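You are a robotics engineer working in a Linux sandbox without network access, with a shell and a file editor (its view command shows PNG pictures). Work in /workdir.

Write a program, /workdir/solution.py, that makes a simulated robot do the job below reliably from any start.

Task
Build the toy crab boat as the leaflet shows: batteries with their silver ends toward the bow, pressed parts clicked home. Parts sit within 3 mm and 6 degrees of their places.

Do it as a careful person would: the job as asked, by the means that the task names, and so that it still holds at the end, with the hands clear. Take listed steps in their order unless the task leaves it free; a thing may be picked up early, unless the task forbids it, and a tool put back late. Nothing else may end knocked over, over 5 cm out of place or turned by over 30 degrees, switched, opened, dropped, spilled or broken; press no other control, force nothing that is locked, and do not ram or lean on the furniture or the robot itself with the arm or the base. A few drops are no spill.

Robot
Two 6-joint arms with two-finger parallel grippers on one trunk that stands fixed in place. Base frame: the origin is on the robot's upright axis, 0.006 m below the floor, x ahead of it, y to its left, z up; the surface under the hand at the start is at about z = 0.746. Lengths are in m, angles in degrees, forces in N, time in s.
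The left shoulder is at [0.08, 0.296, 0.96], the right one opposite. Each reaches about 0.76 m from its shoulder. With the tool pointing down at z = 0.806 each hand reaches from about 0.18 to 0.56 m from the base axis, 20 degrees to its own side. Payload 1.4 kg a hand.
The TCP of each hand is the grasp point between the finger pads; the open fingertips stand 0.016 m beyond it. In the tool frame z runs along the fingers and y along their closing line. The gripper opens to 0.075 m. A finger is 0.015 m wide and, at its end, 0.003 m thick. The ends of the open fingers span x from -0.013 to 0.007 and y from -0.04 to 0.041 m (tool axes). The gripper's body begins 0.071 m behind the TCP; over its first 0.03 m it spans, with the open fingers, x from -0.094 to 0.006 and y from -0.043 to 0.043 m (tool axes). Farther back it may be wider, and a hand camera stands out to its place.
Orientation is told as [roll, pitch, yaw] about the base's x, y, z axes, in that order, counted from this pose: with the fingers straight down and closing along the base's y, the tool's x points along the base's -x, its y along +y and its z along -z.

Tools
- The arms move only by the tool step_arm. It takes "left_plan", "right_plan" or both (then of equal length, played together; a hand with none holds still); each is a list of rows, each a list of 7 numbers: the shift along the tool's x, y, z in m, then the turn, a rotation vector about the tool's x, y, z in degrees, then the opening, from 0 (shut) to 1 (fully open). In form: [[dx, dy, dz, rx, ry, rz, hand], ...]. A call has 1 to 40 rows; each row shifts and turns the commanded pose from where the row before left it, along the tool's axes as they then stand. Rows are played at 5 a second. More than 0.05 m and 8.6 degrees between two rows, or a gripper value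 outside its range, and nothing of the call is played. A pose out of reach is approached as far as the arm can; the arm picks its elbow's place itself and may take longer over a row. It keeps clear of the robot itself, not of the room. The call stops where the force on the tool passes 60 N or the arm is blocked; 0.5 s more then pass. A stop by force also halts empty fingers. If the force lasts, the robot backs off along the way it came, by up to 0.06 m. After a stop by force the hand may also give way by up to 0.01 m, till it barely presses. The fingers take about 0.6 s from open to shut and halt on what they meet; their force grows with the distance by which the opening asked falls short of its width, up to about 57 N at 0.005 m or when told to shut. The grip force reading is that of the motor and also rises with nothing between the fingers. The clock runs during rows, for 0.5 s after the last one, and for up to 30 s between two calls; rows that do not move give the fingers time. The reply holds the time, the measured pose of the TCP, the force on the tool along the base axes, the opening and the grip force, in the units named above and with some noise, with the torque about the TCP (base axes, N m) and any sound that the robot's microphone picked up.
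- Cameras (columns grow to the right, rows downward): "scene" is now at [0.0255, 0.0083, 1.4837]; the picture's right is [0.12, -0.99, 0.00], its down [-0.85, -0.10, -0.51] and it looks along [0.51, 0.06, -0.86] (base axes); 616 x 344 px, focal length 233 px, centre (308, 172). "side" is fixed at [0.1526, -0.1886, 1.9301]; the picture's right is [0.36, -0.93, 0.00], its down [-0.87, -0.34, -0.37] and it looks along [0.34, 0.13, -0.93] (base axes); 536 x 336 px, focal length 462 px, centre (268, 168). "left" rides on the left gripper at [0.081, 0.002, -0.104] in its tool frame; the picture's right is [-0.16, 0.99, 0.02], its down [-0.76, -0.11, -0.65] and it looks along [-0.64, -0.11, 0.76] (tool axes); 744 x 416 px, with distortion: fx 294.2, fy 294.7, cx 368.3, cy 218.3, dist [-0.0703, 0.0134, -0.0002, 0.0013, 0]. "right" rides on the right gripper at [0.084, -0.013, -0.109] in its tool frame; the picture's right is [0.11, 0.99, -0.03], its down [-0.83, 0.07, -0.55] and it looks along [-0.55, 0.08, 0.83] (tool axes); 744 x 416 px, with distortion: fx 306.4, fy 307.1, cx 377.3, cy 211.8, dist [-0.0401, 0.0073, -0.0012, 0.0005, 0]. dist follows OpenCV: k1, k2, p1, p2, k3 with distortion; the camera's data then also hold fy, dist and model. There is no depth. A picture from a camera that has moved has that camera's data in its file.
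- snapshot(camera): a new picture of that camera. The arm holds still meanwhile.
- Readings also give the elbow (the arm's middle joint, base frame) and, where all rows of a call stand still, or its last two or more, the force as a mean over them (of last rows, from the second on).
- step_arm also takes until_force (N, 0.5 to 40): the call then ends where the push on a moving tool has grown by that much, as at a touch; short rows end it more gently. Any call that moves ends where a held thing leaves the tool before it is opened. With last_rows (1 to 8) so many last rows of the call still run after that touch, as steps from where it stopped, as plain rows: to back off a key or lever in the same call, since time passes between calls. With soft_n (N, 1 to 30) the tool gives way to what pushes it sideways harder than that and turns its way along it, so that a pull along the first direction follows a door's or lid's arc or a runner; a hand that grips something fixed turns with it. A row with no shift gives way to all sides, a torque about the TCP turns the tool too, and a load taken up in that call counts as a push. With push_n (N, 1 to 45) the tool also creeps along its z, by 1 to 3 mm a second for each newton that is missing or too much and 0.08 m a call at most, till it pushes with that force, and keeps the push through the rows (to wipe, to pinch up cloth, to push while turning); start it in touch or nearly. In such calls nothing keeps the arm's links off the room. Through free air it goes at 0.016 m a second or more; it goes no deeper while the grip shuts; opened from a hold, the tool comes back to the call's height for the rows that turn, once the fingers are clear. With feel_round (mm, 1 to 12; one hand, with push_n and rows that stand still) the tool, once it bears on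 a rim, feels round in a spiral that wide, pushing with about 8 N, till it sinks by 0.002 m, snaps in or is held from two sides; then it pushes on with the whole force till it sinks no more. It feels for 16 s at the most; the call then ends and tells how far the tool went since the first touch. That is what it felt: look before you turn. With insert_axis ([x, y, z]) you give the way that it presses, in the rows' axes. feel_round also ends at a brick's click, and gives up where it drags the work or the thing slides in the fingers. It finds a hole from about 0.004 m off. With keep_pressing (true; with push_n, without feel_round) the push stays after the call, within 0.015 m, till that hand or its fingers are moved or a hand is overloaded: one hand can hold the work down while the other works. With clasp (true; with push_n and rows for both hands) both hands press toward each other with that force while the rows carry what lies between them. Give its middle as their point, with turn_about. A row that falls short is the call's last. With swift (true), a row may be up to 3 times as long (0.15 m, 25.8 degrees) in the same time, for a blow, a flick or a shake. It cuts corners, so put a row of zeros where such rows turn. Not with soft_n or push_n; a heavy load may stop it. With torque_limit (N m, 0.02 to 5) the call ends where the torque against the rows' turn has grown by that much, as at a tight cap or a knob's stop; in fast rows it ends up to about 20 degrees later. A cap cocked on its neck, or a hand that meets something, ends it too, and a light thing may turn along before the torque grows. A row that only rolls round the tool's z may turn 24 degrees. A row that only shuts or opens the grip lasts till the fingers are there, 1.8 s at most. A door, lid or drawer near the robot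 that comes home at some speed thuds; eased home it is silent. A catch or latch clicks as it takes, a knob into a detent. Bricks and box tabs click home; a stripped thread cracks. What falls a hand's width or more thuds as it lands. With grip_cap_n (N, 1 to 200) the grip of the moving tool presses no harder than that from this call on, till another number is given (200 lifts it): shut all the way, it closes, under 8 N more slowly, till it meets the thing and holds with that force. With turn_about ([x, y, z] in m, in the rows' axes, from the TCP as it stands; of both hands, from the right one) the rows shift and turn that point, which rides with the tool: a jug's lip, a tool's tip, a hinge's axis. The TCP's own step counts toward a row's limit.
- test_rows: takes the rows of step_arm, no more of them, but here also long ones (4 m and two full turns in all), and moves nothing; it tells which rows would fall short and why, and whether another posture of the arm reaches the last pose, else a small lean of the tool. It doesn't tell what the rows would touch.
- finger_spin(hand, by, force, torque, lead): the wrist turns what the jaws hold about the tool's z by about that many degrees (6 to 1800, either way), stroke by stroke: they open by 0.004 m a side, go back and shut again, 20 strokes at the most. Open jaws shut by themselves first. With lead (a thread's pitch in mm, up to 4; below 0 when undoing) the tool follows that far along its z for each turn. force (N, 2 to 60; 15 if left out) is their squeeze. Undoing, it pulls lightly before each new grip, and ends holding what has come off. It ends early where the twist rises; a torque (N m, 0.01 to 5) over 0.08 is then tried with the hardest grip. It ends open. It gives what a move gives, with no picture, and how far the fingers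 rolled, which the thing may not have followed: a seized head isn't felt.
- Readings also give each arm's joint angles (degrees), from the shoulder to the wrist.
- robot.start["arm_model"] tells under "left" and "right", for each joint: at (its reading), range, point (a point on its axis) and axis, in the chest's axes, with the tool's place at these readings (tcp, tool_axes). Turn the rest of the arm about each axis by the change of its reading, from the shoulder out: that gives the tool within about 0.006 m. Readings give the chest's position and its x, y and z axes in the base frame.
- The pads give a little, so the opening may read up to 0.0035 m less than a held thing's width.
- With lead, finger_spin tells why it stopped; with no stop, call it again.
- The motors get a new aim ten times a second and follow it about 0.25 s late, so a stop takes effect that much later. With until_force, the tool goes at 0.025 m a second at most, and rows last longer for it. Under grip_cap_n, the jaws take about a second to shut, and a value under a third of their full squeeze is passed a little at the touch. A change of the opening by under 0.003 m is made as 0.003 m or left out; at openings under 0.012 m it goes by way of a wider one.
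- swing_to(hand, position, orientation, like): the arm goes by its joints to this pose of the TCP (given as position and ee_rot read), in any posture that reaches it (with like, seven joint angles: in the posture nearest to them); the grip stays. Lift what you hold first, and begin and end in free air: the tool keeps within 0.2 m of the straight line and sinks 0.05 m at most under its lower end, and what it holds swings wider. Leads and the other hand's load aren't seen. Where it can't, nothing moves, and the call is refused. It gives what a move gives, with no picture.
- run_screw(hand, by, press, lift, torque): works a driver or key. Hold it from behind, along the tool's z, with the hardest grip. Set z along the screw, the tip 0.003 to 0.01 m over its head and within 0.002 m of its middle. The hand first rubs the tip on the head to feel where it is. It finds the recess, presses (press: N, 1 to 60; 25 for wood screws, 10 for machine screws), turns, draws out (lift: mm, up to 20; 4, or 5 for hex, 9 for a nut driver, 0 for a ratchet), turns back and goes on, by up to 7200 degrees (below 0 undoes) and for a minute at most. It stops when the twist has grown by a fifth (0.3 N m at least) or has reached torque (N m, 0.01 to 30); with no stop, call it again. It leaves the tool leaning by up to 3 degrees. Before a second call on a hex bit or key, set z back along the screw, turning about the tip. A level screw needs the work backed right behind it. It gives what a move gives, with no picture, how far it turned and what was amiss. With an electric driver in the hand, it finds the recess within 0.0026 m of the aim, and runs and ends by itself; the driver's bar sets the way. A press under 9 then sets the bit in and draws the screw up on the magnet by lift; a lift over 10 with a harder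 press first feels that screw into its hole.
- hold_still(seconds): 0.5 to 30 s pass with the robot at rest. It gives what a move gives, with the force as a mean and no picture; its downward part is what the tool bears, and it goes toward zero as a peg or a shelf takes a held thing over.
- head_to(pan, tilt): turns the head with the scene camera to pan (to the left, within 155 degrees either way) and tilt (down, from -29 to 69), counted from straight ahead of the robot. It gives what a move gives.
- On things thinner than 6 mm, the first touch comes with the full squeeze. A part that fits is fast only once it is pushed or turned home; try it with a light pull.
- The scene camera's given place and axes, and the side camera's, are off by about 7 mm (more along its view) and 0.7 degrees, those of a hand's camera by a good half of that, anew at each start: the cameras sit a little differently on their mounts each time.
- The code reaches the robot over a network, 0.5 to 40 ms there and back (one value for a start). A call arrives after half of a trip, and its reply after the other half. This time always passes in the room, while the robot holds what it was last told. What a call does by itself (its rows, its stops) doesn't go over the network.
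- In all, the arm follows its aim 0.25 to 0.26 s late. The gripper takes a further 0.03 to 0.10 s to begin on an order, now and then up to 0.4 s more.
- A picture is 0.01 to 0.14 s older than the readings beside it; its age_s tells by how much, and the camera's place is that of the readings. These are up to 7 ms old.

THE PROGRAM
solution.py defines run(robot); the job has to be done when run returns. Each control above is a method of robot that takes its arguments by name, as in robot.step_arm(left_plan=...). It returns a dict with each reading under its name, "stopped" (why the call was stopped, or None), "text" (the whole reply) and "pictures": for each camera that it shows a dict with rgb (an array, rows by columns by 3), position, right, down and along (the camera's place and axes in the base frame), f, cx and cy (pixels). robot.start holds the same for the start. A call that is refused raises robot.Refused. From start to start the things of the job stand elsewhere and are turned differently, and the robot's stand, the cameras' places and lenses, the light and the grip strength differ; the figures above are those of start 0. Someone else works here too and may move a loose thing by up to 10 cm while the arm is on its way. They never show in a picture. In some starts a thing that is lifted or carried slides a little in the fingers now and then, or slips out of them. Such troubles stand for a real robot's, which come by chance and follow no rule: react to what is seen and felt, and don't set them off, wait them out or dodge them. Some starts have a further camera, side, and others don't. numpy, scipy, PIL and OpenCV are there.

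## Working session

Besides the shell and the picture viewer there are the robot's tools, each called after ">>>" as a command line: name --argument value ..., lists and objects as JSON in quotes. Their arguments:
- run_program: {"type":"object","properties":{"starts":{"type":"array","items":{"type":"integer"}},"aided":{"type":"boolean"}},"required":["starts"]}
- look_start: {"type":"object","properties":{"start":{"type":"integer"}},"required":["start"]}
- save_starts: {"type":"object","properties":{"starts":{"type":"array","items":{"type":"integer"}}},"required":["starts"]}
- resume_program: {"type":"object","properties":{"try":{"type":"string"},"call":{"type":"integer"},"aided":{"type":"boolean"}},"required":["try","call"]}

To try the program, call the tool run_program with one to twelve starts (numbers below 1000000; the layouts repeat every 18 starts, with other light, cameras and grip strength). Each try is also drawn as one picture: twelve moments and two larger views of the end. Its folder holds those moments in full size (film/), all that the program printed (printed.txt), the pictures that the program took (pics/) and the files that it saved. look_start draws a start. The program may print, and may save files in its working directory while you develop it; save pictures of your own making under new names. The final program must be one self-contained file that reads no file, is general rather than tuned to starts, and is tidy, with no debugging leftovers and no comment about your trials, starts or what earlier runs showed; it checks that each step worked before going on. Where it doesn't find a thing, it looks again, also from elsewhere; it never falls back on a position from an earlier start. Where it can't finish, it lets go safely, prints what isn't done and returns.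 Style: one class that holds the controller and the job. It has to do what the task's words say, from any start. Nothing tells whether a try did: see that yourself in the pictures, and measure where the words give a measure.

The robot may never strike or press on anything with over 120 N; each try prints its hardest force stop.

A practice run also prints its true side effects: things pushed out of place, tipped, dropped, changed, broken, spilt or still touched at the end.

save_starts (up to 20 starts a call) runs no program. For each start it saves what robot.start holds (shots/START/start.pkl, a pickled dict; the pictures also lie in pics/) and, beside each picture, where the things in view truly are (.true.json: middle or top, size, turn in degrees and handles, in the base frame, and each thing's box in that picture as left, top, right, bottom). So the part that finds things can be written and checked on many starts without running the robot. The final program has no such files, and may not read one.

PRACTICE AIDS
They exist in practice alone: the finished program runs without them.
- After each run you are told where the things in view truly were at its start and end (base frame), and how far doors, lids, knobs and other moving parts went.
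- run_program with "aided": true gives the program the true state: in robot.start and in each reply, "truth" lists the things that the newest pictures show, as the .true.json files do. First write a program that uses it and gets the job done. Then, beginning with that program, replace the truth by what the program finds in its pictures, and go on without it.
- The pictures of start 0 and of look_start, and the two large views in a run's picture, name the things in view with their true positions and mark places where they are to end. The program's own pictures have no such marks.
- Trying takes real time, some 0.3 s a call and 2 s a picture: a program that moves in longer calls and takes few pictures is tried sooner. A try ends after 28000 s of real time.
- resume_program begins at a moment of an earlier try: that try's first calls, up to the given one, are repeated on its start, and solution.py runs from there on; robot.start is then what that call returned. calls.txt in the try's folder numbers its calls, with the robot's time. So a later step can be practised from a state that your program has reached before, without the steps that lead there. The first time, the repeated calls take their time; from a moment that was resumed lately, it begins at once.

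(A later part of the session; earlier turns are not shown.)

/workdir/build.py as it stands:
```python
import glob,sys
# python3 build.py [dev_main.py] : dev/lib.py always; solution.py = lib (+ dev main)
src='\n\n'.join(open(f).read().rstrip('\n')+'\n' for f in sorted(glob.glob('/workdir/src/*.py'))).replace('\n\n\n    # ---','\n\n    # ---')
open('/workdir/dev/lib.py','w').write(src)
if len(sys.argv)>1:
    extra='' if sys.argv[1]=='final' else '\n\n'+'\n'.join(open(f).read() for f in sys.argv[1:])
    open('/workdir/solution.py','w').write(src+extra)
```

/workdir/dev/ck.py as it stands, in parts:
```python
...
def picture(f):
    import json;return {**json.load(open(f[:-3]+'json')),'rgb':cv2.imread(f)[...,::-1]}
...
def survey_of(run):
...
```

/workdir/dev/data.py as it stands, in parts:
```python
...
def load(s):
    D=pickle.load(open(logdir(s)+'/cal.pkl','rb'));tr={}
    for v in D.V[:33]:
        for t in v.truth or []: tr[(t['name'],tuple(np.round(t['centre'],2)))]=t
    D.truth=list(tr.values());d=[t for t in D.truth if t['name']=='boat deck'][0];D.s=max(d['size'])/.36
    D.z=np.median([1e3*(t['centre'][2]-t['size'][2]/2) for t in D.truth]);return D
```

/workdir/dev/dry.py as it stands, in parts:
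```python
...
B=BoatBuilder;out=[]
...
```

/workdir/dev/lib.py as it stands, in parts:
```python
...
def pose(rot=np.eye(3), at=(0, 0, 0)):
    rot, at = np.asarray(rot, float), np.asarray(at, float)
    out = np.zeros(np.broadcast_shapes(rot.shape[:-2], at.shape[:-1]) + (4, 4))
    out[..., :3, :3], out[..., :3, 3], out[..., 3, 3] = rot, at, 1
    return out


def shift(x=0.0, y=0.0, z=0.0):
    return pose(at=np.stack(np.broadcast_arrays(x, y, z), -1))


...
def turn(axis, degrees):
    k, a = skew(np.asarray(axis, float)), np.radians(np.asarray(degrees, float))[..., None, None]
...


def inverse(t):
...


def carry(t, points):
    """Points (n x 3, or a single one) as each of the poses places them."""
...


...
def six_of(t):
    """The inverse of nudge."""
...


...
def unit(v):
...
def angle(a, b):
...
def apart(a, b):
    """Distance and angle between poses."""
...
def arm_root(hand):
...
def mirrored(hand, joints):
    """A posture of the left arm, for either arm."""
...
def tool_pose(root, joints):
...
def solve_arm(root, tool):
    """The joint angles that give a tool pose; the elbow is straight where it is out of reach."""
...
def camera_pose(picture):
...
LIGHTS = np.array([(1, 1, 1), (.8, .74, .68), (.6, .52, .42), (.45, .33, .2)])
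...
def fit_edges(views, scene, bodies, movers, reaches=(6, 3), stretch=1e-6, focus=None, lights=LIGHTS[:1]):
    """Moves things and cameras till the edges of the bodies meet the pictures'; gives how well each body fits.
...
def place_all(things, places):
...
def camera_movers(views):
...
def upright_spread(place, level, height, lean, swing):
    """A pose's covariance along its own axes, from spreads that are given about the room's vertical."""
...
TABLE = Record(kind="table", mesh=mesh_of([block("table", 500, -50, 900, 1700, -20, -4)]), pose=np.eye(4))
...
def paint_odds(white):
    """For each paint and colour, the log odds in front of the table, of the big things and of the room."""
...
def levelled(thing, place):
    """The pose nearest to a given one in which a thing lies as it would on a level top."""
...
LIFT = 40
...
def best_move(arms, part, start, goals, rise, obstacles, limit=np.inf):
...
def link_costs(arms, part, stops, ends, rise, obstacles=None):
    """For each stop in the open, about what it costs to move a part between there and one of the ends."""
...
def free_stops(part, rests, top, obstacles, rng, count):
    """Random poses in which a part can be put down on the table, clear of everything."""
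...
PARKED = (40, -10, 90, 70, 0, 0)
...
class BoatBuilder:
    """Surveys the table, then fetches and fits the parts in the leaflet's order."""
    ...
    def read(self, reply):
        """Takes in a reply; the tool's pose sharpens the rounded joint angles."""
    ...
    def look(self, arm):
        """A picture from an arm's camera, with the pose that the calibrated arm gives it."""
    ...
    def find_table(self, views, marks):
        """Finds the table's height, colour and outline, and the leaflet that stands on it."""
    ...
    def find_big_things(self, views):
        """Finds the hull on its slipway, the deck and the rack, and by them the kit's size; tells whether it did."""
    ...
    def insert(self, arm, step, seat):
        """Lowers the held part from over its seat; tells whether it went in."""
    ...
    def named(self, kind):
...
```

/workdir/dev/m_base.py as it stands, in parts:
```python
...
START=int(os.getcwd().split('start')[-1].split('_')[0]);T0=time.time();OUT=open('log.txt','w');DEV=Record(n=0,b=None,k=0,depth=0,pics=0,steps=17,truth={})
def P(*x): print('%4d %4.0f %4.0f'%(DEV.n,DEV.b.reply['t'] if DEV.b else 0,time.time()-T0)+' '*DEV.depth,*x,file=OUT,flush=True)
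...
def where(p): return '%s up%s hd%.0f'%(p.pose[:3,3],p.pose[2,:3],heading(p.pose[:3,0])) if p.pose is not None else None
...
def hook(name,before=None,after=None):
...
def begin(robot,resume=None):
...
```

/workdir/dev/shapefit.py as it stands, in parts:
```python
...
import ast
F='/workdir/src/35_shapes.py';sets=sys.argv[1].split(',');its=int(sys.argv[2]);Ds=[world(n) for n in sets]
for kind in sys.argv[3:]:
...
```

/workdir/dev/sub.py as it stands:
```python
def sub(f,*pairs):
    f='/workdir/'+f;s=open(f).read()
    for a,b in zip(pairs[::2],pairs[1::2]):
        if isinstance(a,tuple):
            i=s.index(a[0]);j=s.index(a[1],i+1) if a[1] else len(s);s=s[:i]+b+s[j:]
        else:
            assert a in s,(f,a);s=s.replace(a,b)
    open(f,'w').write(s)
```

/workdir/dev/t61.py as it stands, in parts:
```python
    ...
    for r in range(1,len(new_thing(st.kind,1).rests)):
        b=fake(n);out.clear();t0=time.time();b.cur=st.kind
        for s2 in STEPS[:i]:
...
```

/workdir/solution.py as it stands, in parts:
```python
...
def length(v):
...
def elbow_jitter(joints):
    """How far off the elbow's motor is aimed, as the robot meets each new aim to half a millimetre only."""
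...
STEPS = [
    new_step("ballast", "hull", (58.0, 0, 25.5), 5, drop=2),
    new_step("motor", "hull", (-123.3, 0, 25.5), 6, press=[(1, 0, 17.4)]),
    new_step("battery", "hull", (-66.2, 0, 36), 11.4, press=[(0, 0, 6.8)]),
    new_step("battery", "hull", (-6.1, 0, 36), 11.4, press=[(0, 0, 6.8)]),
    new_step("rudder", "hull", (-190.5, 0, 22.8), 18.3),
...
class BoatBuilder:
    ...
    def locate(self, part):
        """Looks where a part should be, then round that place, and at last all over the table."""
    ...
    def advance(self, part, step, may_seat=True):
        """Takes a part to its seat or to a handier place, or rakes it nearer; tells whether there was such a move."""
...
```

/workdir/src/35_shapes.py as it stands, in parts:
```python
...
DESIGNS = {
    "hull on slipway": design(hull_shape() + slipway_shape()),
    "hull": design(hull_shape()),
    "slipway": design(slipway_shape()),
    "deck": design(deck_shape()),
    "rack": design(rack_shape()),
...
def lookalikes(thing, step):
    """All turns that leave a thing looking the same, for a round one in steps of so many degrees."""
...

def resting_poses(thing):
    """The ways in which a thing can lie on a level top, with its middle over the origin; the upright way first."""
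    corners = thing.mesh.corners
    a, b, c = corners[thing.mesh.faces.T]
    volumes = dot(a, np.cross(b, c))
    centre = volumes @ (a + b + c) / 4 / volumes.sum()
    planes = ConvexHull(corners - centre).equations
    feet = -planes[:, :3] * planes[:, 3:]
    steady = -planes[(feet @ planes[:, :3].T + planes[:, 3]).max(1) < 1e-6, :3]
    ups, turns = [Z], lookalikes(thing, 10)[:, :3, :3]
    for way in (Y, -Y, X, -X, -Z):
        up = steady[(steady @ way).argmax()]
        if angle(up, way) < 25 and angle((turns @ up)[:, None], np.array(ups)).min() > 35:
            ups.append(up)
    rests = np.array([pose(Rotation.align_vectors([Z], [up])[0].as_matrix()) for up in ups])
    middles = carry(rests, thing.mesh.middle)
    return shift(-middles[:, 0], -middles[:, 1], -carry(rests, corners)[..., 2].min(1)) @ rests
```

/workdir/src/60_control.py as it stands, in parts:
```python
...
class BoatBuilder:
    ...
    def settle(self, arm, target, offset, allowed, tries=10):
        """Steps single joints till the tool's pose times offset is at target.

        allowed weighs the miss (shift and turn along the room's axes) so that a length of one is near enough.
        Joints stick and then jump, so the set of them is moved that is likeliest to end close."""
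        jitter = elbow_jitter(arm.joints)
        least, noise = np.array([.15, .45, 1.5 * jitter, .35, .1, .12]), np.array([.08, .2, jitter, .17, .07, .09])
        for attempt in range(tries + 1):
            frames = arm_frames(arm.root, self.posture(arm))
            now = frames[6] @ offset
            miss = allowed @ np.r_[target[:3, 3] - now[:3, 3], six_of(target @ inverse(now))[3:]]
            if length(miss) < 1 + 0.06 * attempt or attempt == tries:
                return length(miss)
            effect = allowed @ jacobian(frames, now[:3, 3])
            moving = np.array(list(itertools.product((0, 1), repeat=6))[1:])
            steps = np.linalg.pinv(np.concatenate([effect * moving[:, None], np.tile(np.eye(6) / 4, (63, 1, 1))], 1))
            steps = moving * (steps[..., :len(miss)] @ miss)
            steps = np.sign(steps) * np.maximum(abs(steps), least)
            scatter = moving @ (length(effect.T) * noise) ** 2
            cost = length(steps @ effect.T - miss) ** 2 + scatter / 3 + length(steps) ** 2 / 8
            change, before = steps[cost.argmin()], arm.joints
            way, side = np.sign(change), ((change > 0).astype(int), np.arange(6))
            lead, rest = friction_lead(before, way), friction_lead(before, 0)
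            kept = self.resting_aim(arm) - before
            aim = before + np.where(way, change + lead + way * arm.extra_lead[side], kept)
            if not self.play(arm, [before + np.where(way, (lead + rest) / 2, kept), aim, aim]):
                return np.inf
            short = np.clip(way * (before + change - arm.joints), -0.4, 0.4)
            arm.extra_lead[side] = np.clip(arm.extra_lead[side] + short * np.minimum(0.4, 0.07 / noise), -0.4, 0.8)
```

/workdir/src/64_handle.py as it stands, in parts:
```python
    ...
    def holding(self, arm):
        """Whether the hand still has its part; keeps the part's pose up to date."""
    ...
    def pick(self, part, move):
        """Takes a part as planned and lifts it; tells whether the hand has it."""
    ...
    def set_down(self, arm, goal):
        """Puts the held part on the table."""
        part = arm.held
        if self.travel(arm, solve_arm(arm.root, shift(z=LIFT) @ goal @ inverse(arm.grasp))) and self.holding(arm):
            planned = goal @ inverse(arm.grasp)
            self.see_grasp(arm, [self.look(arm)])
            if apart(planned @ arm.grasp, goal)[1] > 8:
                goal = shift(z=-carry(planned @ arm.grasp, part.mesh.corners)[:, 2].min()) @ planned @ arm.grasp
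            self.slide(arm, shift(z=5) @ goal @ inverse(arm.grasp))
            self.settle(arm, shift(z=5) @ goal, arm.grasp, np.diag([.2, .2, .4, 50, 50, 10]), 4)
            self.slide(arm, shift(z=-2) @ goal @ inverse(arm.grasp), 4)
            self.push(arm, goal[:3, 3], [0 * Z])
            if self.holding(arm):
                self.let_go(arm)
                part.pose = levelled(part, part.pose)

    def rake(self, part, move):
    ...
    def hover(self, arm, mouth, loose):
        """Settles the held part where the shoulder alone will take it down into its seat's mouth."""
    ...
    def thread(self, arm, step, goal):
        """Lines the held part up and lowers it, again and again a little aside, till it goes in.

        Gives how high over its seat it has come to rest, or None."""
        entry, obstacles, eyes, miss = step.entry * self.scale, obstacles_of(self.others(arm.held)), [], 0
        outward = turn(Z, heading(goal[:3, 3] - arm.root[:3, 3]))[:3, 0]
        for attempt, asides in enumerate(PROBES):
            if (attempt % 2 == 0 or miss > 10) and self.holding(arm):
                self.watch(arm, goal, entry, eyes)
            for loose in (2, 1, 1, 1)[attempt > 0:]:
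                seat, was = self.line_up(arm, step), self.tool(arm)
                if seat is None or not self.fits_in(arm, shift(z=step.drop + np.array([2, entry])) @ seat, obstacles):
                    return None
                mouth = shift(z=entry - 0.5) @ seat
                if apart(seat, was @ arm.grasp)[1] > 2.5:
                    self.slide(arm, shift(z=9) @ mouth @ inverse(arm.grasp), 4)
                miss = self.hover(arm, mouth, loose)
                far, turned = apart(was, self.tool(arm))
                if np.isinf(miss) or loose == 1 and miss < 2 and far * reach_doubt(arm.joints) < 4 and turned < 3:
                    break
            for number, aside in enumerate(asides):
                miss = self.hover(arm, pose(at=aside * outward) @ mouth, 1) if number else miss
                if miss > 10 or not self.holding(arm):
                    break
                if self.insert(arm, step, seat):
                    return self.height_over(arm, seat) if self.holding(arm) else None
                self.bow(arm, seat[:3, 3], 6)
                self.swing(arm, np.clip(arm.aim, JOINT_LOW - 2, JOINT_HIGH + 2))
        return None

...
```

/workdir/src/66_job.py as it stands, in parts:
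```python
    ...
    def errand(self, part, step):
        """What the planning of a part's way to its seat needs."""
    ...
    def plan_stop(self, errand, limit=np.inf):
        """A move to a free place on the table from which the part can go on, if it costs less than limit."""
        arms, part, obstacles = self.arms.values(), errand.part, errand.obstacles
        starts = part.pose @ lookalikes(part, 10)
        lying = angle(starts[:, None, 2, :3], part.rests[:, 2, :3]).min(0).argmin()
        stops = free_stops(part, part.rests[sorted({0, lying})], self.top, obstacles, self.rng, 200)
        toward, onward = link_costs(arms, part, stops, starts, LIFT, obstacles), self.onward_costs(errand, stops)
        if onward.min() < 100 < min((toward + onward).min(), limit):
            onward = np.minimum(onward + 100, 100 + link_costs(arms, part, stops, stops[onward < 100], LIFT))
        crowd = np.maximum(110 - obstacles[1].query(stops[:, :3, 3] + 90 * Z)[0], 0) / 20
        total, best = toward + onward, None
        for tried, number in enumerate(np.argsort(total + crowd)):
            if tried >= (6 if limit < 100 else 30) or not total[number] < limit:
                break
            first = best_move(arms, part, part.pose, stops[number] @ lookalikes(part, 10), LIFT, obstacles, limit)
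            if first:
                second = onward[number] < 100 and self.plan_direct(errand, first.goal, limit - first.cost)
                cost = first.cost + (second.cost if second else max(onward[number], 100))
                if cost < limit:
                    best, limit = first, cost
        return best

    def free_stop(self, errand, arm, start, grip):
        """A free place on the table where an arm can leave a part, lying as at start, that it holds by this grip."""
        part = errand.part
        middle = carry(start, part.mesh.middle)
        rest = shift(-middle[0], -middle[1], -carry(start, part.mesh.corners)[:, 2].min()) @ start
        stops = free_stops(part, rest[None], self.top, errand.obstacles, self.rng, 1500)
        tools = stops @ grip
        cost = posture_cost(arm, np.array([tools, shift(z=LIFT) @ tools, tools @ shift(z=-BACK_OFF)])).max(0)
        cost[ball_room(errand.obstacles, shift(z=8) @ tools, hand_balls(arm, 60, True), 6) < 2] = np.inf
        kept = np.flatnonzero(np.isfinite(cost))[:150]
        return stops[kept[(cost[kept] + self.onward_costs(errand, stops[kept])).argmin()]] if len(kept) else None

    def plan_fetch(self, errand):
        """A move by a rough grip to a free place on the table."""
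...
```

```bash
cd /workdir && sed -n '/^def levelled/,/^def find_thing/p' src/45_find.py && python3 - <<'E'
import sys;sys.path.insert(0,'dev')
from sub import sub
sub('src/35_shapes.py',
'''def resting_poses(thing):
    """The ways in which a thing can lie on a level top, with its middle over the origin; the upright way first."""''',
'''def standing_poses(mesh, ups):
    """The poses that stand a mesh on a level top with each of these directions up, its middle over the origin."""
    turns = np.array([pose(Rotation.align_vectors([Z], [up])[0].as_matrix()) for up in ups])
    middles = carry(turns, mesh.middle)
    return shift(-middles[:, 0], -middles[:, 1], -carry(turns, mesh.corners)[..., 2].min(1)) @ turns


def resting_poses(thing):
    """The ways in which a thing can lie on a level top; the upright way first."""''',
('''    rests = np.array([pose(Rotation.align_vectors([Z], [up])[0].as_matrix()) for up in ups])
    middles = carry(rests''',None),'''    return standing_poses(thing.mesh, ups)
''')
sub('src/66_job.py',
'''                    best, limit = first, cost
        return best
''','''                    best, limit = first, cost
        if limit > 200 and lying >= DESIGNS[part.kind].usual:
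            return self.plan_tumble(errand, starts) or best
        return best

    def plan_tumble(self, errand, starts):
        """A move that turns a part as far toward upright as it can, and leaves it on the table to tip over."""
        arms, part, obstacles = self.arms.values(), errand.part, errand.obstacles
        ups = unit(self.rng.normal(size=(2000, 3)))
        ups = ups[angle(ups, Z) < angle(starts[:, :3, 2], Z).min() - 55]
        stops = free_stops(part, standing_poses(part.mesh, [Z, *ups]), self.top, obstacles, self.rng, 1500)
        total = link_costs(arms, part, stops, starts, LIFT, obstacles) + angle(stops[:, :3, 2], Z) / 4
        moves = (best_move(arms, part, part.pose, stops[number] @ lookalikes(part, 10), LIFT, obstacles, 35)
                 for number in total.argsort()[:30] if np.isfinite(total[number]))
        return next(filter(None, moves), None)
''')
E
tail -25 src/35_shapes.py; python3 build.py; cd dev; sed -i 's/^n=A\[0\]/wrap("set_down",lambda s,r,a,g:r or out.append("(%.0f)"%angle(g[:3,2],Z)))\nn=A[0]/' t61.py
sed -i 's/^        b=fake(n);out.clear()/        if (st.kind,r) not in(("ballast",1),("motor",1),("creel",3),("hatch",3),("wheelhouse",5),("roof",1),("red light",2),("stack",1),("stack",2)): continue\n        b=fake(n);out.clear()/' t61.py
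timeout 400 python3 t61.py 0 ballast motor creel hatch > /tmp/a0.txt 2>&1 & timeout 400 python3 t61.py 0 wheelhouse roof red stack > /tmp/a1.txt 2>&1; wait; cat /tmp/a0.txt /tmp/a1.txt
```

```text
def levelled(thing, place):
    """The pose nearest to a given one in which a thing lies as it would on a level top."""
    ups = (thing.rests[:, 2, :3] @ lookalikes(thing, 2)[:, :3, :3]).reshape(-1, 3) @ place[:3, :3].T
    middle = pose(at=carry(place, thing.mesh.middle))
    righting = pose(Rotation.align_vectors([Z], [ups[ups[:, 2].argmax()]])[0].as_matrix())
    place = middle @ righting @ inverse(middle) @ place
    lowest = carry(place, thing.mesh.corners)[:, 2].min()
    return shift(z=-lowest * (lowest < 3)) @ place


def fitted(views, thing, place, scene, lean=0, stretch=1e-6):
    """A thing's rough pose, fitted to the edges in the nearest pictures; it leans only if that fits much better."""
    big, trial = thing.kind in BIG, Record(mesh=thing.mesh, pose=place)
    near = copies(nearest_views(views, carry(place, thing.mesh.middle) + 3 * Z, scene, 10 if big else 6))
    raised = carry(place, thing.mesh.corners)[:, 2].min() > 2 and not big
    spread = upright_spread(place, 10 if big else 4, 3 if raised or lean or big else 1.2, max(lean, 1), 15)
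    fit = fit_edges(near, scene + [trial, TABLE], [trial], [([trial], spread)] + camera_movers(near),
                    (20, 12, 6, 3) if big else (6, 3), stretch, lights=LIGHTS[:4 if raised else 1])
    score = fit.scores[0] * all(apart(body.pose, trial.pose)[0] > 10 for body in scene if body.kind == thing.kind)
    flat = lean and fitted(views, thing, levelled(thing, trial.pose), scene)
    return flat if flat and flat.score > score - 0.06 else Record(pose=trial.pose, score=score, grown=fit.grown)


def best_mimic(views, thing, found, scene, lean):
    """Of the poses in which a thing has much the same outline, the one that fits best."""
    return max([found] + [fitted(views, thing, place, scene, lean) for place in found.pose @ thing.mimics],
               key=lambda one: one.score)


def find_thing(views, thing, spots, scene, rests, rng, count=8, lean=0, stretch=1e-6):
    return thing.twins if thing.axis is None else pairs(thing.twins, turn(thing.axis, np.arange(0, 360, step)))


def standing_poses(mesh, ups):
    """The poses that stand a mesh on a level top with each of these directions up, its middle over the origin."""
    turns = np.array([pose(Rotation.align_vectors([Z], [up])[0].as_matrix()) for up in ups])
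    middles = carry(turns, mesh.middle)
    return shift(-middles[:, 0], -middles[:, 1], -carry(turns, mesh.corners)[..., 2].min(1)) @ turns


def resting_poses(thing):
    """The ways in which a thing can lie on a level top; the upright way first."""
    corners = thing.mesh.corners
    a, b, c = corners[thing.mesh.faces.T]
    volumes = dot(a, np.cross(b, c))
    centre = volumes @ (a + b + c) / 4 / volumes.sum()
    planes = ConvexHull(corners - centre).equations
    feet = -planes[:, :3] * planes[:, 3:]
    steady = -planes[(feet @ planes[:, :3].T + planes[:, 3]).max(1) < 1e-6, :3]
    ups, turns = [Z], lookalikes(thing, 10)[:, :3, :3]
    for way in (Y, -Y, X, -X, -Z):
        up = steady[(steady @ way).argmax()]
        if angle(up, way) < 25 and angle((turns @ up)[:, None], np.array(ups)).min() > 35:
            ups.append(up)
    return standing_poses(thing.mesh, ups)
ballast [0. 1. 0.] [ 504. -489.] True r14 (9) r13 t7
motor [0. 1. 0.] [387.  85.] MANY l11 (90) r12 (90) l13 (90) l12 (90) l12 (90) l13 (90) t50
creel [-0.2 -0.  -1. ] [395. -75.] True r16 (88) l11 (101) l26 t25
hatch [ 0.  0. -1.] [307. 385.] True l17 (97) r11 (90) l16 (0) l12 t24
wheelhouse [ 0.  0. -1.] [415. 332.] True l18 (89) l8 (90) l18 t19
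roof [-0.1  0.  -1. ] [365. 267.] True l12 (102) l15 (94) r12 (91) r15 (81) r15 t31
red light [ 0.  0. -1.] [393. -75.] True r22 (100) r15 (92) l24 t192
stack [-0.1  1.   0. ] [317. 370.] True l17 t2
stack [ 0.  0. -1.] [ 456. -135.] True l20 (93) l17 t115
```

```bash
cd /workdir && python3 - <<'E'
import sys;sys.path.insert(0,'dev')
from sub import sub
sub('src/66_job.py',
('''        """A move that turns a part as far''','''        moves = (best_move(arms, part, part.pose, stops[number]'''),
'''        """A move that turns a part over, toward upright if it can, and leaves it to tip onto another face."""
        arms, part, obstacles = self.arms.values(), errand.part, errand.obstacles
        ups = unit(self.rng.normal(size=(3000, 3)))
        tipped = standing_poses(part.mesh, ups[angle(ups[:, None], starts[:, 2, :3]).min(1) > 60])
        stops = free_stops(part, tipped, self.top, obstacles, self.rng, 6000 // len(starts))
        total = link_costs(arms, part, stops, starts, LIFT, obstacles) + angle(stops[:, :3, 2], Z) / 2
''')
E
python3 build.py; cd dev; 
cat > /tmp/p.py <<'E'
s=open('/workdir/dev/t61.py').read()
s=s.replace('\nn=A[0]','''
def loc(s,p):
    p.pose=shift(z=-carry(p.pose,p.mesh.corners)[:,2].min())@p.pose;p.sure=True;return True
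B.locate=loc
n=A[0]''')
open('/workdir/dev/t61.py','w').write(s)
from sub import sub
sub('src/64_handle.py','''                part.pose = levelled(part, part.pose)
''','''                rest = levelled(part, part.pose)
                if apart(rest, part.pose)[1] > 15:
                    rest, part.sure = shift(z=-carry(rest, part.mesh.corners)[:, 2].min()) @ rest, False
                part.pose = rest
''')
E
PYTHONPATH=. python3 /tmp/p.py; python3 ../build.py
timeout 400 python3 t61.py 0 ballast motor creel hatch stack > /tmp/a0.txt 2>&1 & timeout 400 python3 t61.py 0 wheelhouse roof red > /tmp/a1.txt 2>&1; wait; cat /tmp/a0.txt /tmp/a1.txt; sed -n '/^def roof_shape/,/^def [a-z]*_shape/p;/^def hatch_shape/,/^def [a-z]*_shape/p' ../src/35_shapes.py; cat m_q.py
```

```text
ballast [0. 1. 0.] [ 504. -489.] True r15 (7) r13 t7
motor [0. 1. 0.] [387.  85.] True l20 (53) l18 (180) l14 t13
creel [-0.2 -0.  -1. ] [395. -75.] True r17 (85) r10 (101) l26 t24
hatch [ 0.  0. -1.] [307. 385.] True l17 (96) r18 (0) l12 t17
stack [-0.1  1.   0. ] [ 461. -152.] True r18 t13
stack [ 0.  0. -1.] [ 381. -245.] True l21 (93) l17 t103
wheelhouse [ 0.  0. -1.] [415. 332.] True l21 (85) l8 (90) l18 t19
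roof [-0.1  0.  -1. ] [365. 267.] True l17 (80) r12 t13
red light [ 0.  0. -1.] [393. -75.] True r24 (98) l26 t166
def hatch_shape():
    under, top = 5.6, 8.1
    return [block("green", 0, 0, 25, 31, 0, under), block("green", 0, 0, 33.9, 39.8, under, top),
            rod("brass", 5.6, top, 19.3)]


def mast_shape():
def roof_shape():
    under, top = 6.5, 10.2
    return [block("red", 0, 0, 49, 43, 0, under), block("red", 0, 0, 65.5, 55.5, under, top),
            rod("wood", 5.7, top, 22.2, shift(-16.1)),
            *[peg("brass", 20.1, y, 2.1, top, 18.5, 1 / 2) for y in (-18.0, 18.0)]]


def light_shape(paint):
def run(robot):
    b=begin(robot);done=sum(bool(t.fitted) for t in b.things if t.kind not in('hull','leaflet'))
    if done+int(DEV.steps)<17: b.review=lambda:[]
    left=STEPS[done:done+int(DEV.steps)];b.assemble(left);P('LEFT',len(left))
    for a in b.arms.values(): b.park(a)
```

>>> save_starts --starts '[105]'

```text
shots/105: start.pkl, pics/000_scene.true.json, pics/000_right.true.json, pics/000_left.true.json, pics/000_side.true.json
```

```bash
cd /workdir && sed -n 1,85p src/63_survey.py; sed -n '/^def upright_spread/,/^def [a-z_]*(/p' src/*.py
```

```text
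    # ------------------------------------------------------------ the survey

    def survey(self):
        """Pictures of the table from many postures of both arms."""
        views, self.things, self.trunk.pose = [], [], np.eye(4)
        for arm in self.arms.values():
            self.swing(arm, mirrored(arm.hand, PARKED))
            self.set_fingers(arm, 0)
        for arm in self.arms.values():
            for posture in mirrored(arm.hand, SURVEY):
                self.play(arm, [posture] * 4)
                views.append(self.snapshot(arm))
            self.play(arm, [mirrored(arm.hand, PARKED)])
        return views

    def calibrate(self, views):
        """Finds the faults of both arms and the true poses of the pictures; gives the places of the marks in them."""
        own = [[view for view in views if view.hand == hand] for hand in self.arms]
        joints, aims = (np.array([[vars(view.arms[view.hand])[key] for view in some] for some in own])
                        for key in ("joints", "aim"))
        mounts = [nudge(six_of(inverse(tool_pose(arm_root(hand), read)) @ [view.pose for view in some]).mean(0))
                  for hand, read, some in zip(self.arms, joints, own)]

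        def predict(faults):
            arms = zip(self.arms, faults.reshape(2, -1, 6), joints, aims, mounts)
            return np.vstack([tool_pose(arm_root(hand) @ nudge(fault[4]), true_joints(read, lean_of(read, aim), fault))
                              @ mount @ nudge(fault[3]) for hand, fault, read, aim, mount in arms])

        marks = [find_marks(view, mask) for some in own for mask in [finger_mask(some)] for view in some]
        faults, cameras, marks = bundle_adjust(track_marks(views, marks), predict)
        for arm, fault, mount in zip(self.arms.values(), faults, mounts):
            for state in [arm] + [view.arms[arm.hand] for view in views]:
                state.faults, state.mount = fault, mount @ nudge(fault[3])
                state.root = arm_root(arm.hand) @ nudge(fault[4])
        for view, camera in zip(views, cameras):
            view.pose, view.slack = camera, np.diag(np.repeat([0.2, 0.0006], 3) ** 2)
            view.robot = [body for state in view.arms.values()
                          for body in self.bodies_of(state, state.hand == view.hand)]
        return marks

    def level_by(self, plane, views):
        """Counts all places from a plane."""
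        back = inverse(plane)
        for one in views + [body for view in views for body in view.robot] + self.scene() + [self.trunk]:
            one.pose = back @ one.pose
        for arm in self.arms.values():
            arm.root = back @ arm.root

    def find_table(self, views, marks):
        """Finds the table's height, colour and outline, and the leaflet that stands on it."""
        plane = plane_pose(marks[(abs(marks - (520, -50, 750)) < (230, 520, 45)).all(1)], 0.04)
        self.level_by(plane, views)
        for arm in self.arms.values():
            own = [view for view in views if view.hand == arm.hand]
            arm.white = table_white(own)
            arm.odds = paint_odds(arm.white)
            for view in own:
                view.white, view.odds = arm.white, arm.odds
        self.top = find_table_top(views)
        self.things = list(filter(None, [find_leaflet(carry(inverse(plane), marks), self.rng)]))

    def find_big_things(self, views):
        """Finds the hull on its slipway, the deck and the rack, and by them the kit's size; tells whether it did."""
        self.scale = 1.0
        for kinds, stretch in ((["hull on slipway", "hull", "slipway"], 0.06), (["deck"] * 2, 0.02),
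                               (["rack"] * 2, 1e-6)):
            thing, scene = new_thing(kinds[0], self.scale), self.scene()
            for view in views:
                index_colours(view, self.top, scene)
            spots = open_spots(views, self.top, scene, self.top.min(0), (800, self.top[:, 1].max()), 12)
            found = find_thing(views, thing, spots, scene, thing.rests[:1], self.rng, stretch=stretch)
            if not found:
                return thing.kind == "rack"
            self.scale *= found.grown
            self.things += [new_thing(kind, self.scale, found.pose) for kind in kinds[1:]]
        feet = [carry(thing.pose, oblong(160, 60, 0)) for thing in self.things if thing.kind in BIG]
        self.level_by(plane_pose(np.vstack(feet), 0.5), views)
        return True

    def find_parts(self, views):
        """Finds the small parts: first as they mostly lie, then patch by patch in any way.

        Those that don't show have no pose."""
        scene = self.scene()
        parts = [new_thing(kind, self.scale) for kind in DESIGNS for step in STEPS if step.kind == kind != "deck"]
def upright_spread(place, level, height, lean, swing):
    """A pose's covariance along its own axes, from spreads that are given about the room's vertical."""
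    into = np.kron(np.eye(2), place[:3, :3].T)
    return into @ np.diag([level, level, height, *np.radians([lean, lean, swing])]) ** 2 @ into.T


def swivel_spread(mesh, point, axis, degrees):
```

```bash
cd /workdir/dev && ls ../runs/059_start105/pics | wc -l; cat > t63.py <<'E'
from ck import *
run='059_start105';f='/workdir/keep105/b2.pkl'
if not os.path.exists(f):
    b,V,M=survey_of(run);b.find_table(V,M);b.find_big_things(V)
    for a in b.arms.values(): a.odds=None
    pickle.dump(b,open(f,'wb'))
b=pickle.load(open(f,'rb'));st=pickle.load(open('/workdir/shots/105/start.pkl','rb'));b0=BoatBuilder(Record(start=st))
M={h:inverse(tool_pose(arm_root(h),a.joints))@a.lens.pose for h,a in b0.arms.items()}
for a in b.arms.values(): a.odds=paint_odds(a.white)
hull,slip=b.named('hull'),b.named('slipway');H=hull.pose;b.things=[hull,slip];print(b.scale);ims=[]
def view(n):
    fn=glob.glob(f'/workdir/keep105/pics/{n:03d}_*.png')[0];h=fn.split('_')[-1][:-4];p=picture(fn)
    for hh,a in b.arms.items(): a.joints=a.aim=mirrored(hh,PARKED);a.opening=10
    a=b.arms[h];a.joints=a.aim=solve_arm(arm_root(h),camera_pose(p)@inverse(M[h]));b.robot=Record(snapshot=lambda camera:{'text':'','pictures':{camera:p}});return b.look(a)
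for ns in ((129,130),(147,148),(247,248),(265,266),(283,286,290),(306,307),(360,361),(401,402),(428,434),(471,472),(493,498),(510,511),(524,525),(530,544,547),(561,562),(638,650,667)):
    V=[view(n) for n in ns];res=[]
    C=[v.pose for v in V]
    for g in (H,H@shift(50,0,20)@turn(Y,2.2)@shift(-56,0,-20)):
        place_all(V,C);hull.pose=g
        fit=fit_edges(V,[hull,slip,TABLE],[hull,slip],camera_movers(V)+[([hull],upright_spread(g,4,3,2,1))],(20,12,6,3),lights=LIGHTS)
        res.append('%s %s %s'%((100*np.array(fit.scores)).astype(int),fit.counts.astype(int),six_of(inverse(H)@hull.pose)*[1,1,1,57,57,57]))
    print(ns,*res,sep=' | ',flush=True)
E
time python3 t63.py
```

```text
318
0.9872237808785207
(129, 130) | [53 65] [747 549] [ 0.3  0.1 -0.1  0.  -0.   0.1] | [53 64] [731 547] [ 0.3  0.1 -0.1  0.  -0.   0.1]
(147, 148) | [56 67] [785 560] [ 0.5 -0.6 -0.1  0.  -0.  -0.3] | [56 67] [787 559] [ 0.5 -0.7 -0.1  0.   0.  -0.3]
(247, 248) | [39 46] [634 191] [-0.4 -0.8 -0.1 -0.2 -0.2 -0.4] | [25 55] [617 192] [-6.6 -1.5 -3.8 -0.5  2.6 -0.8]
(265, 266) | [35 49] [582 272] [-0.5 -0.8  1.7 -0.1 -0.8 -0.4] | [27 52] [618 273] [-5.5 -1.6 -2.6 -0.7  1.9 -0.7]
(283, 286, 290) | [45 53] [1136  304] [ 0.6 -0.9 -0.6 -0.1  0.1 -0.4] | [34 52] [1107  300] [ 0.4 -2.1 -0.7 -1.2  0.2 -0.6]
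(306, 307) | [53 63] [799 259] [-0.2 -1.  -0.2 -0.2  0.  -0.4] | [54 61] [799 260] [-0.3 -1.  -0.2 -0.2 -0.  -0.3]
(360, 361) | [56 63] [837 300] [-6.8 -0.2  1.7 -0.1  2.1  0.5] | [56 62] [843 301] [-7.  -0.2  1.8 -0.1  2.2  0.5]
(401, 402) | [41 62] [850 185] [-4.7  0.6  1.4  0.5  2.7  0.7] | [52 62] [848 184] [-7.4 -0.1  2.3  0.1  2.2  0.5]
(428, 434) | [59 56] [432 133] [-5.2 -0.4  3.2  0.2  2.1  0.6] | [59 55] [439 133] [-5.2 -0.2  3.1  0.4  2.1  0.6]
(471, 472) | [51 69] [781 342] [-6.8 -0.4  1.6  0.1  2.2  0.7] | [51 69] [787 340] [-6.9 -0.3  1.7  0.1  2.2  0.7]
(493, 498) | [56 62] [684 310] [-7.2 -1.1  1.5 -0.1  2.2  0.9] | [55 61] [685 310] [-7.5 -1.1  1.6 -0.1  2.2  0.9]
(510, 511) | [41 63] [480 504] [-6.1 -0.6  1.5 -0.2  2.1  0.9] | [40 62] [479 504] [-6.3 -0.6  1.5 -0.2  2.1  0.9]
(524, 525) | [38 62] [489 492] [-6.2 -0.7  1.3 -0.2  2.2  1.5] | [37 62] [487 487] [-6.4 -0.9  1.5 -0.2  2.2  1.5]
(530, 544, 547) | [35 70] [775 609] [-6.  -2.   2.2 -0.3  1.8  1.1] | [36 70] [775 609] [-5.9 -2.1  2.2 -0.3  1.8  1.1]
(561, 562) | [24 69] [827 270] [-6.1 -0.  -0.6 -0.1  1.2  0.9] | [22 70] [800 266] [-8.2 -2.1  1.9 -0.5  2.1  1.2]
(638, 650, 667) | [27 58] [415 716] [-5.   0.3  1.7  0.3  2.1  1.7] | [26 58] [425 715] [-6.1 -0.   1.8  0.3  2.1  1.6]
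real	0m30.150s
user	0m30.296s
sys	0m0.648s
```

```bash
cd /workdir && python3 - <<'E'
import cv2,numpy as np,glob
ims=[]
for n in (306,307,316,317,328,329,341,342,360,361,367,369):
    f=glob.glob(f'keep105/pics/{n:03d}_*.png')[0];im=cv2.imread(f)[::-1,::-1].copy();im=(255*(im/255)**.7).astype(np.uint8)[60:,130:-130];im=im.copy();cv2.putText(im,str(n),(5,18),0,.6,(0,255,255),2);ims.append(im)
cv2.imwrite('/tmp/sheet.jpg',np.vstack([np.hstack(ims[i:i+4]) for i in range(0,len(ims),4)]))
E
cd dev; sed -i 's/^for ns in .*/for ns in ((306,307),(316,317),(328,329),(341,342),(360,361)):/' t63.py; python3 t63.py
```

```text
0.9872237808785207
(306, 307) | [53 63] [799 259] [-0.2 -1.  -0.2 -0.2  0.  -0.4] | [54 61] [799 260] [-0.3 -1.  -0.2 -0.2 -0.  -0.3]
(316, 317) | [52 61] [822 273] [-0.1 -0.8  0.1  0.   0.  -0.4] | [51 61] [814 270] [-0.1 -0.8  0.   0.   0.  -0.3]
(328, 329) | [51 58] [828 253] [-0.4 -0.9  0.2  0.   0.1 -0.3] | [51 58] [830 254] [-0.5 -0.9  0.3  0.1  0.1 -0.3]
(341, 342) | [43 46] [787 321] [-0.9 -1.9 -0.4  0.3  0.1  0.6] | [37 43] [774 327] [-0.3 -2.4  0.2 -0.7  0.2  0.7]
(360, 361) | [56 63] [837 300] [-6.8 -0.2  1.7 -0.1  2.1  0.5] | [56 62] [843 301] [-7.  -0.2  1.8 -0.1  2.2  0.5]
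```

View /tmp/sheet.jpg

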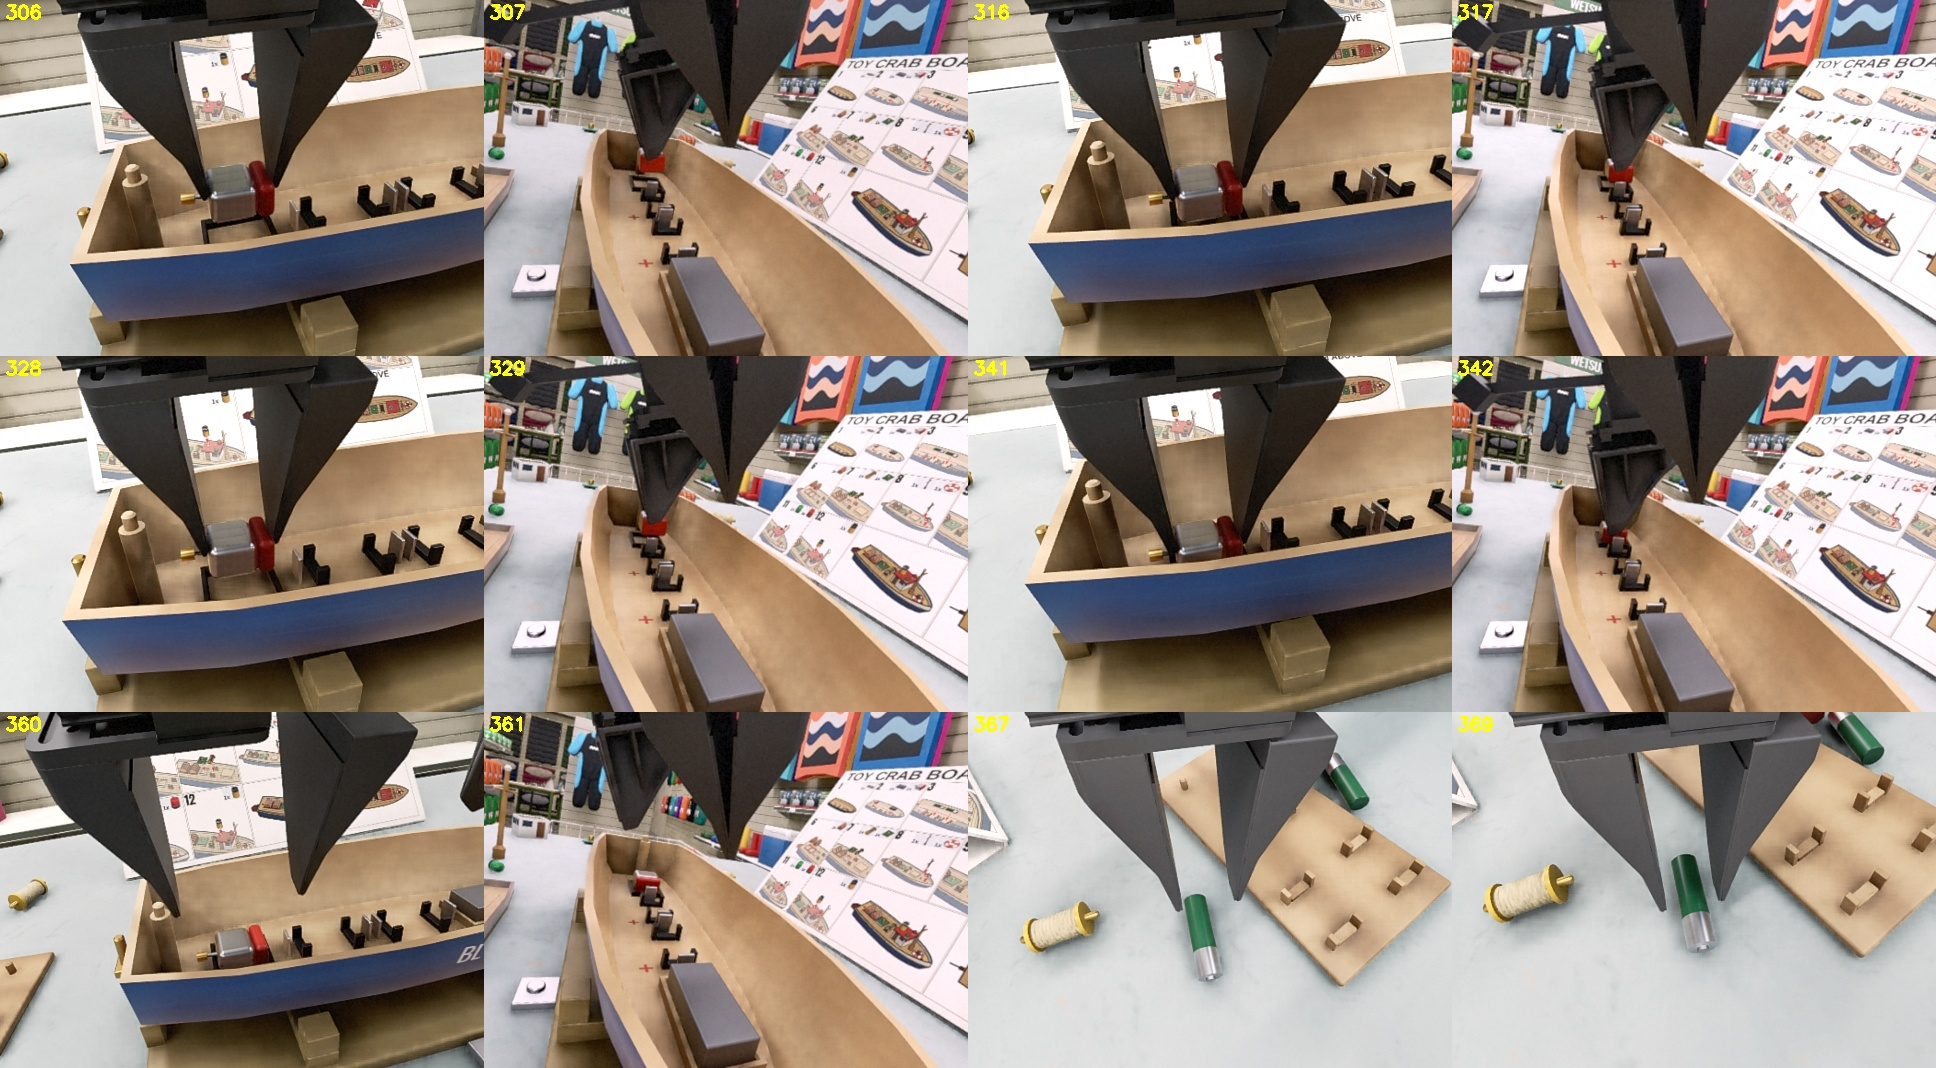

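```bash
cd /workdir && python3 - <<'E'
import sys;sys.path.insert(0,'dev')
from sub import sub
sub('src/60_control.py',
'''        """Steps single joints till the tool's pose times offset is at target.
''','''        """Steps single joints till the tool's pose times offset is at target, or something clicks.
''',
'''        jitter = elbow_jitter(arm.joints)
        least''','''        jitter, clicks = elbow_jitter(arm.joints), self.clicks
        least''',
'''or attempt == tries:''','''or attempt == tries or self.clicks > clicks:''')
sub('src/64_handle.py',
'''                miss = self.hover(arm, mouth, loose)
''','''                miss = self.hover(arm, mouth, loose)
                if self.clicks:
                    return 0
''',
'''                if miss > 10 or not self.holding(arm):
                    break
                if self.insert(arm, step, seat):''','''                if miss > 10 and not self.clicks or not self.holding(arm):
                    break
                if self.clicks or self.insert(arm, step, seat):''')
E
cat > dev/m_t.py <<'E'
def upset(b,part,step,target):
    for _ in range(3):
        starts=part.pose@lookalikes(part,10)
        if angle(starts[:,2,:3],target).min()<35: return True
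        e=b.errand(part,step);arms=b.arms.values();ups=unit(b.rng.normal(size=(3000,3)))
        stops=free_stops(part,standing_poses(part.mesh,ups[angle(ups[:,None],starts[:,2,:3]).min(1)>60]),b.top,e.obstacles,b.rng,4000//len(starts))
        total=link_costs(arms,part,stops,starts,LIFT,e.obstacles)+angle(stops[:,2,:3],target)/2
        m=next(filter(None,(best_move(arms,part,part.pose,stops[n]@lookalikes(part,10),LIFT,e.obstacles,35) for n in total.argsort()[:30] if np.isfinite(total[n]))),None)
        if not m: b.advance(part,step,False)
        elif b.pick(part,m): b.set_down(m.arm,m.goal)
        if not(part.sure or b.locate(part)): return False
    return angle((part.pose@lookalikes(part,10))[:,2,:3],target).min()<35
hook('plan_tumble',None,lambda s,r,c,e,st:P('TUMBLE',r and round(angle(r.goal[:3,2],Z))))
def run(robot):
    b=begin(robot)
    for kind,target in {0:(('creel',-Z),('ballast',Y)),1:(('roof',-Z),('motor',Y)),2:(('hatch',-Z),('wheelhouse',-Z))}[START]:
        part=min((t for t in b.things if t.kind==kind),key=lambda t:length(t.pose[:2,3]-(380,0)));step=next(s for s in STEPS if s.kind==kind)
        if time.time()-T0>800: break
        DEV.cap=DEV.n+250
        try:
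            P('===== upset',kind,upset(b,part,step,target))
            for _ in range(3):
                if not(part.sure or b.locate(part)) or angle((part.pose@part.twins)[:,:3,2],Z).min()<10: break
                b.advance(part,step,False)
            P('===== end',where(part),part.sure)
        except Skip: P('SKIP')
E
python3 build.py dev/m_base.py dev/m_t.py; python3 -c "import ast;ast.parse(open('solution.py').read())"; cat dev/sm
```

```text
#!/usr/bin/env python3
# sm RUN... : one line per step
import sys,re,glob
for run in sys.argv[1:]:
  for d in sorted(glob.glob('/workdir/runs/'+(run if '_' in run else run+'_*'))):
    print('##',d[14:]);cur=''
    for l in open(d+'/log.txt'):
        if not re.match(r' *\d+ +\d+ +\d+ ',l): continue
        n,t,rt,r=l.split(None,3);r=re.sub(r' +',' ',r.strip()).replace('[ ','[').replace('. ',' ').replace(' ]',']');w=r.split()
        if w[0]=='=====':
            if w[-1] in('True','False'): print(cur,'' if w[-1]=='True' else 'FAILED');cur=''
            else: cur and print(cur);cur=f'{n} '+' '.join(w[1:])+':'
        elif w[0]=='pick': m=re.search(r'(left|right) (c\d+ w\d+)',r);cur+=f' <{n}{m[1][0].upper()} {m[2]}>'
        elif w[0]=='picked': cur+=' nopick' if w[1]=='False' else ''
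        elif w[0]=='inserted': cur+=' in' if w[1]=='True' else ' x'
        elif w[0]=='pressed': cur+=' P'+w[1][0]+r[r.index('['):r.index(']')+1]
        elif w[0]=='rub': cur+=' r'+w[1]
        elif w[0]=='caught': cur+=' c'+w[1][0]+(r[r.index('['):] if '[' in r else '')
        elif w[0]=='misfit' and not re.search('[1-9]',r): cur+=' ok'
        elif w[0]=='misfit': cur+=' m'+r[7:]
        elif w[0]=='locate': cur+=' loc'+w[1][0]
        elif w[0]=='search': cur+=' s'+w[1]
        elif w[:3]==['slid','True','2'] and float(w[3][1:])<4: pass
        elif w[0]=='!': cur+=' !'+re.sub(r'stopped in row \d+ |heard: ','',r[2:])[:38]
        elif w[0] not in('refit','settle'): cur+=f' {n}:'+r[:60]
    print(cur,'end',n,t,rt)
```

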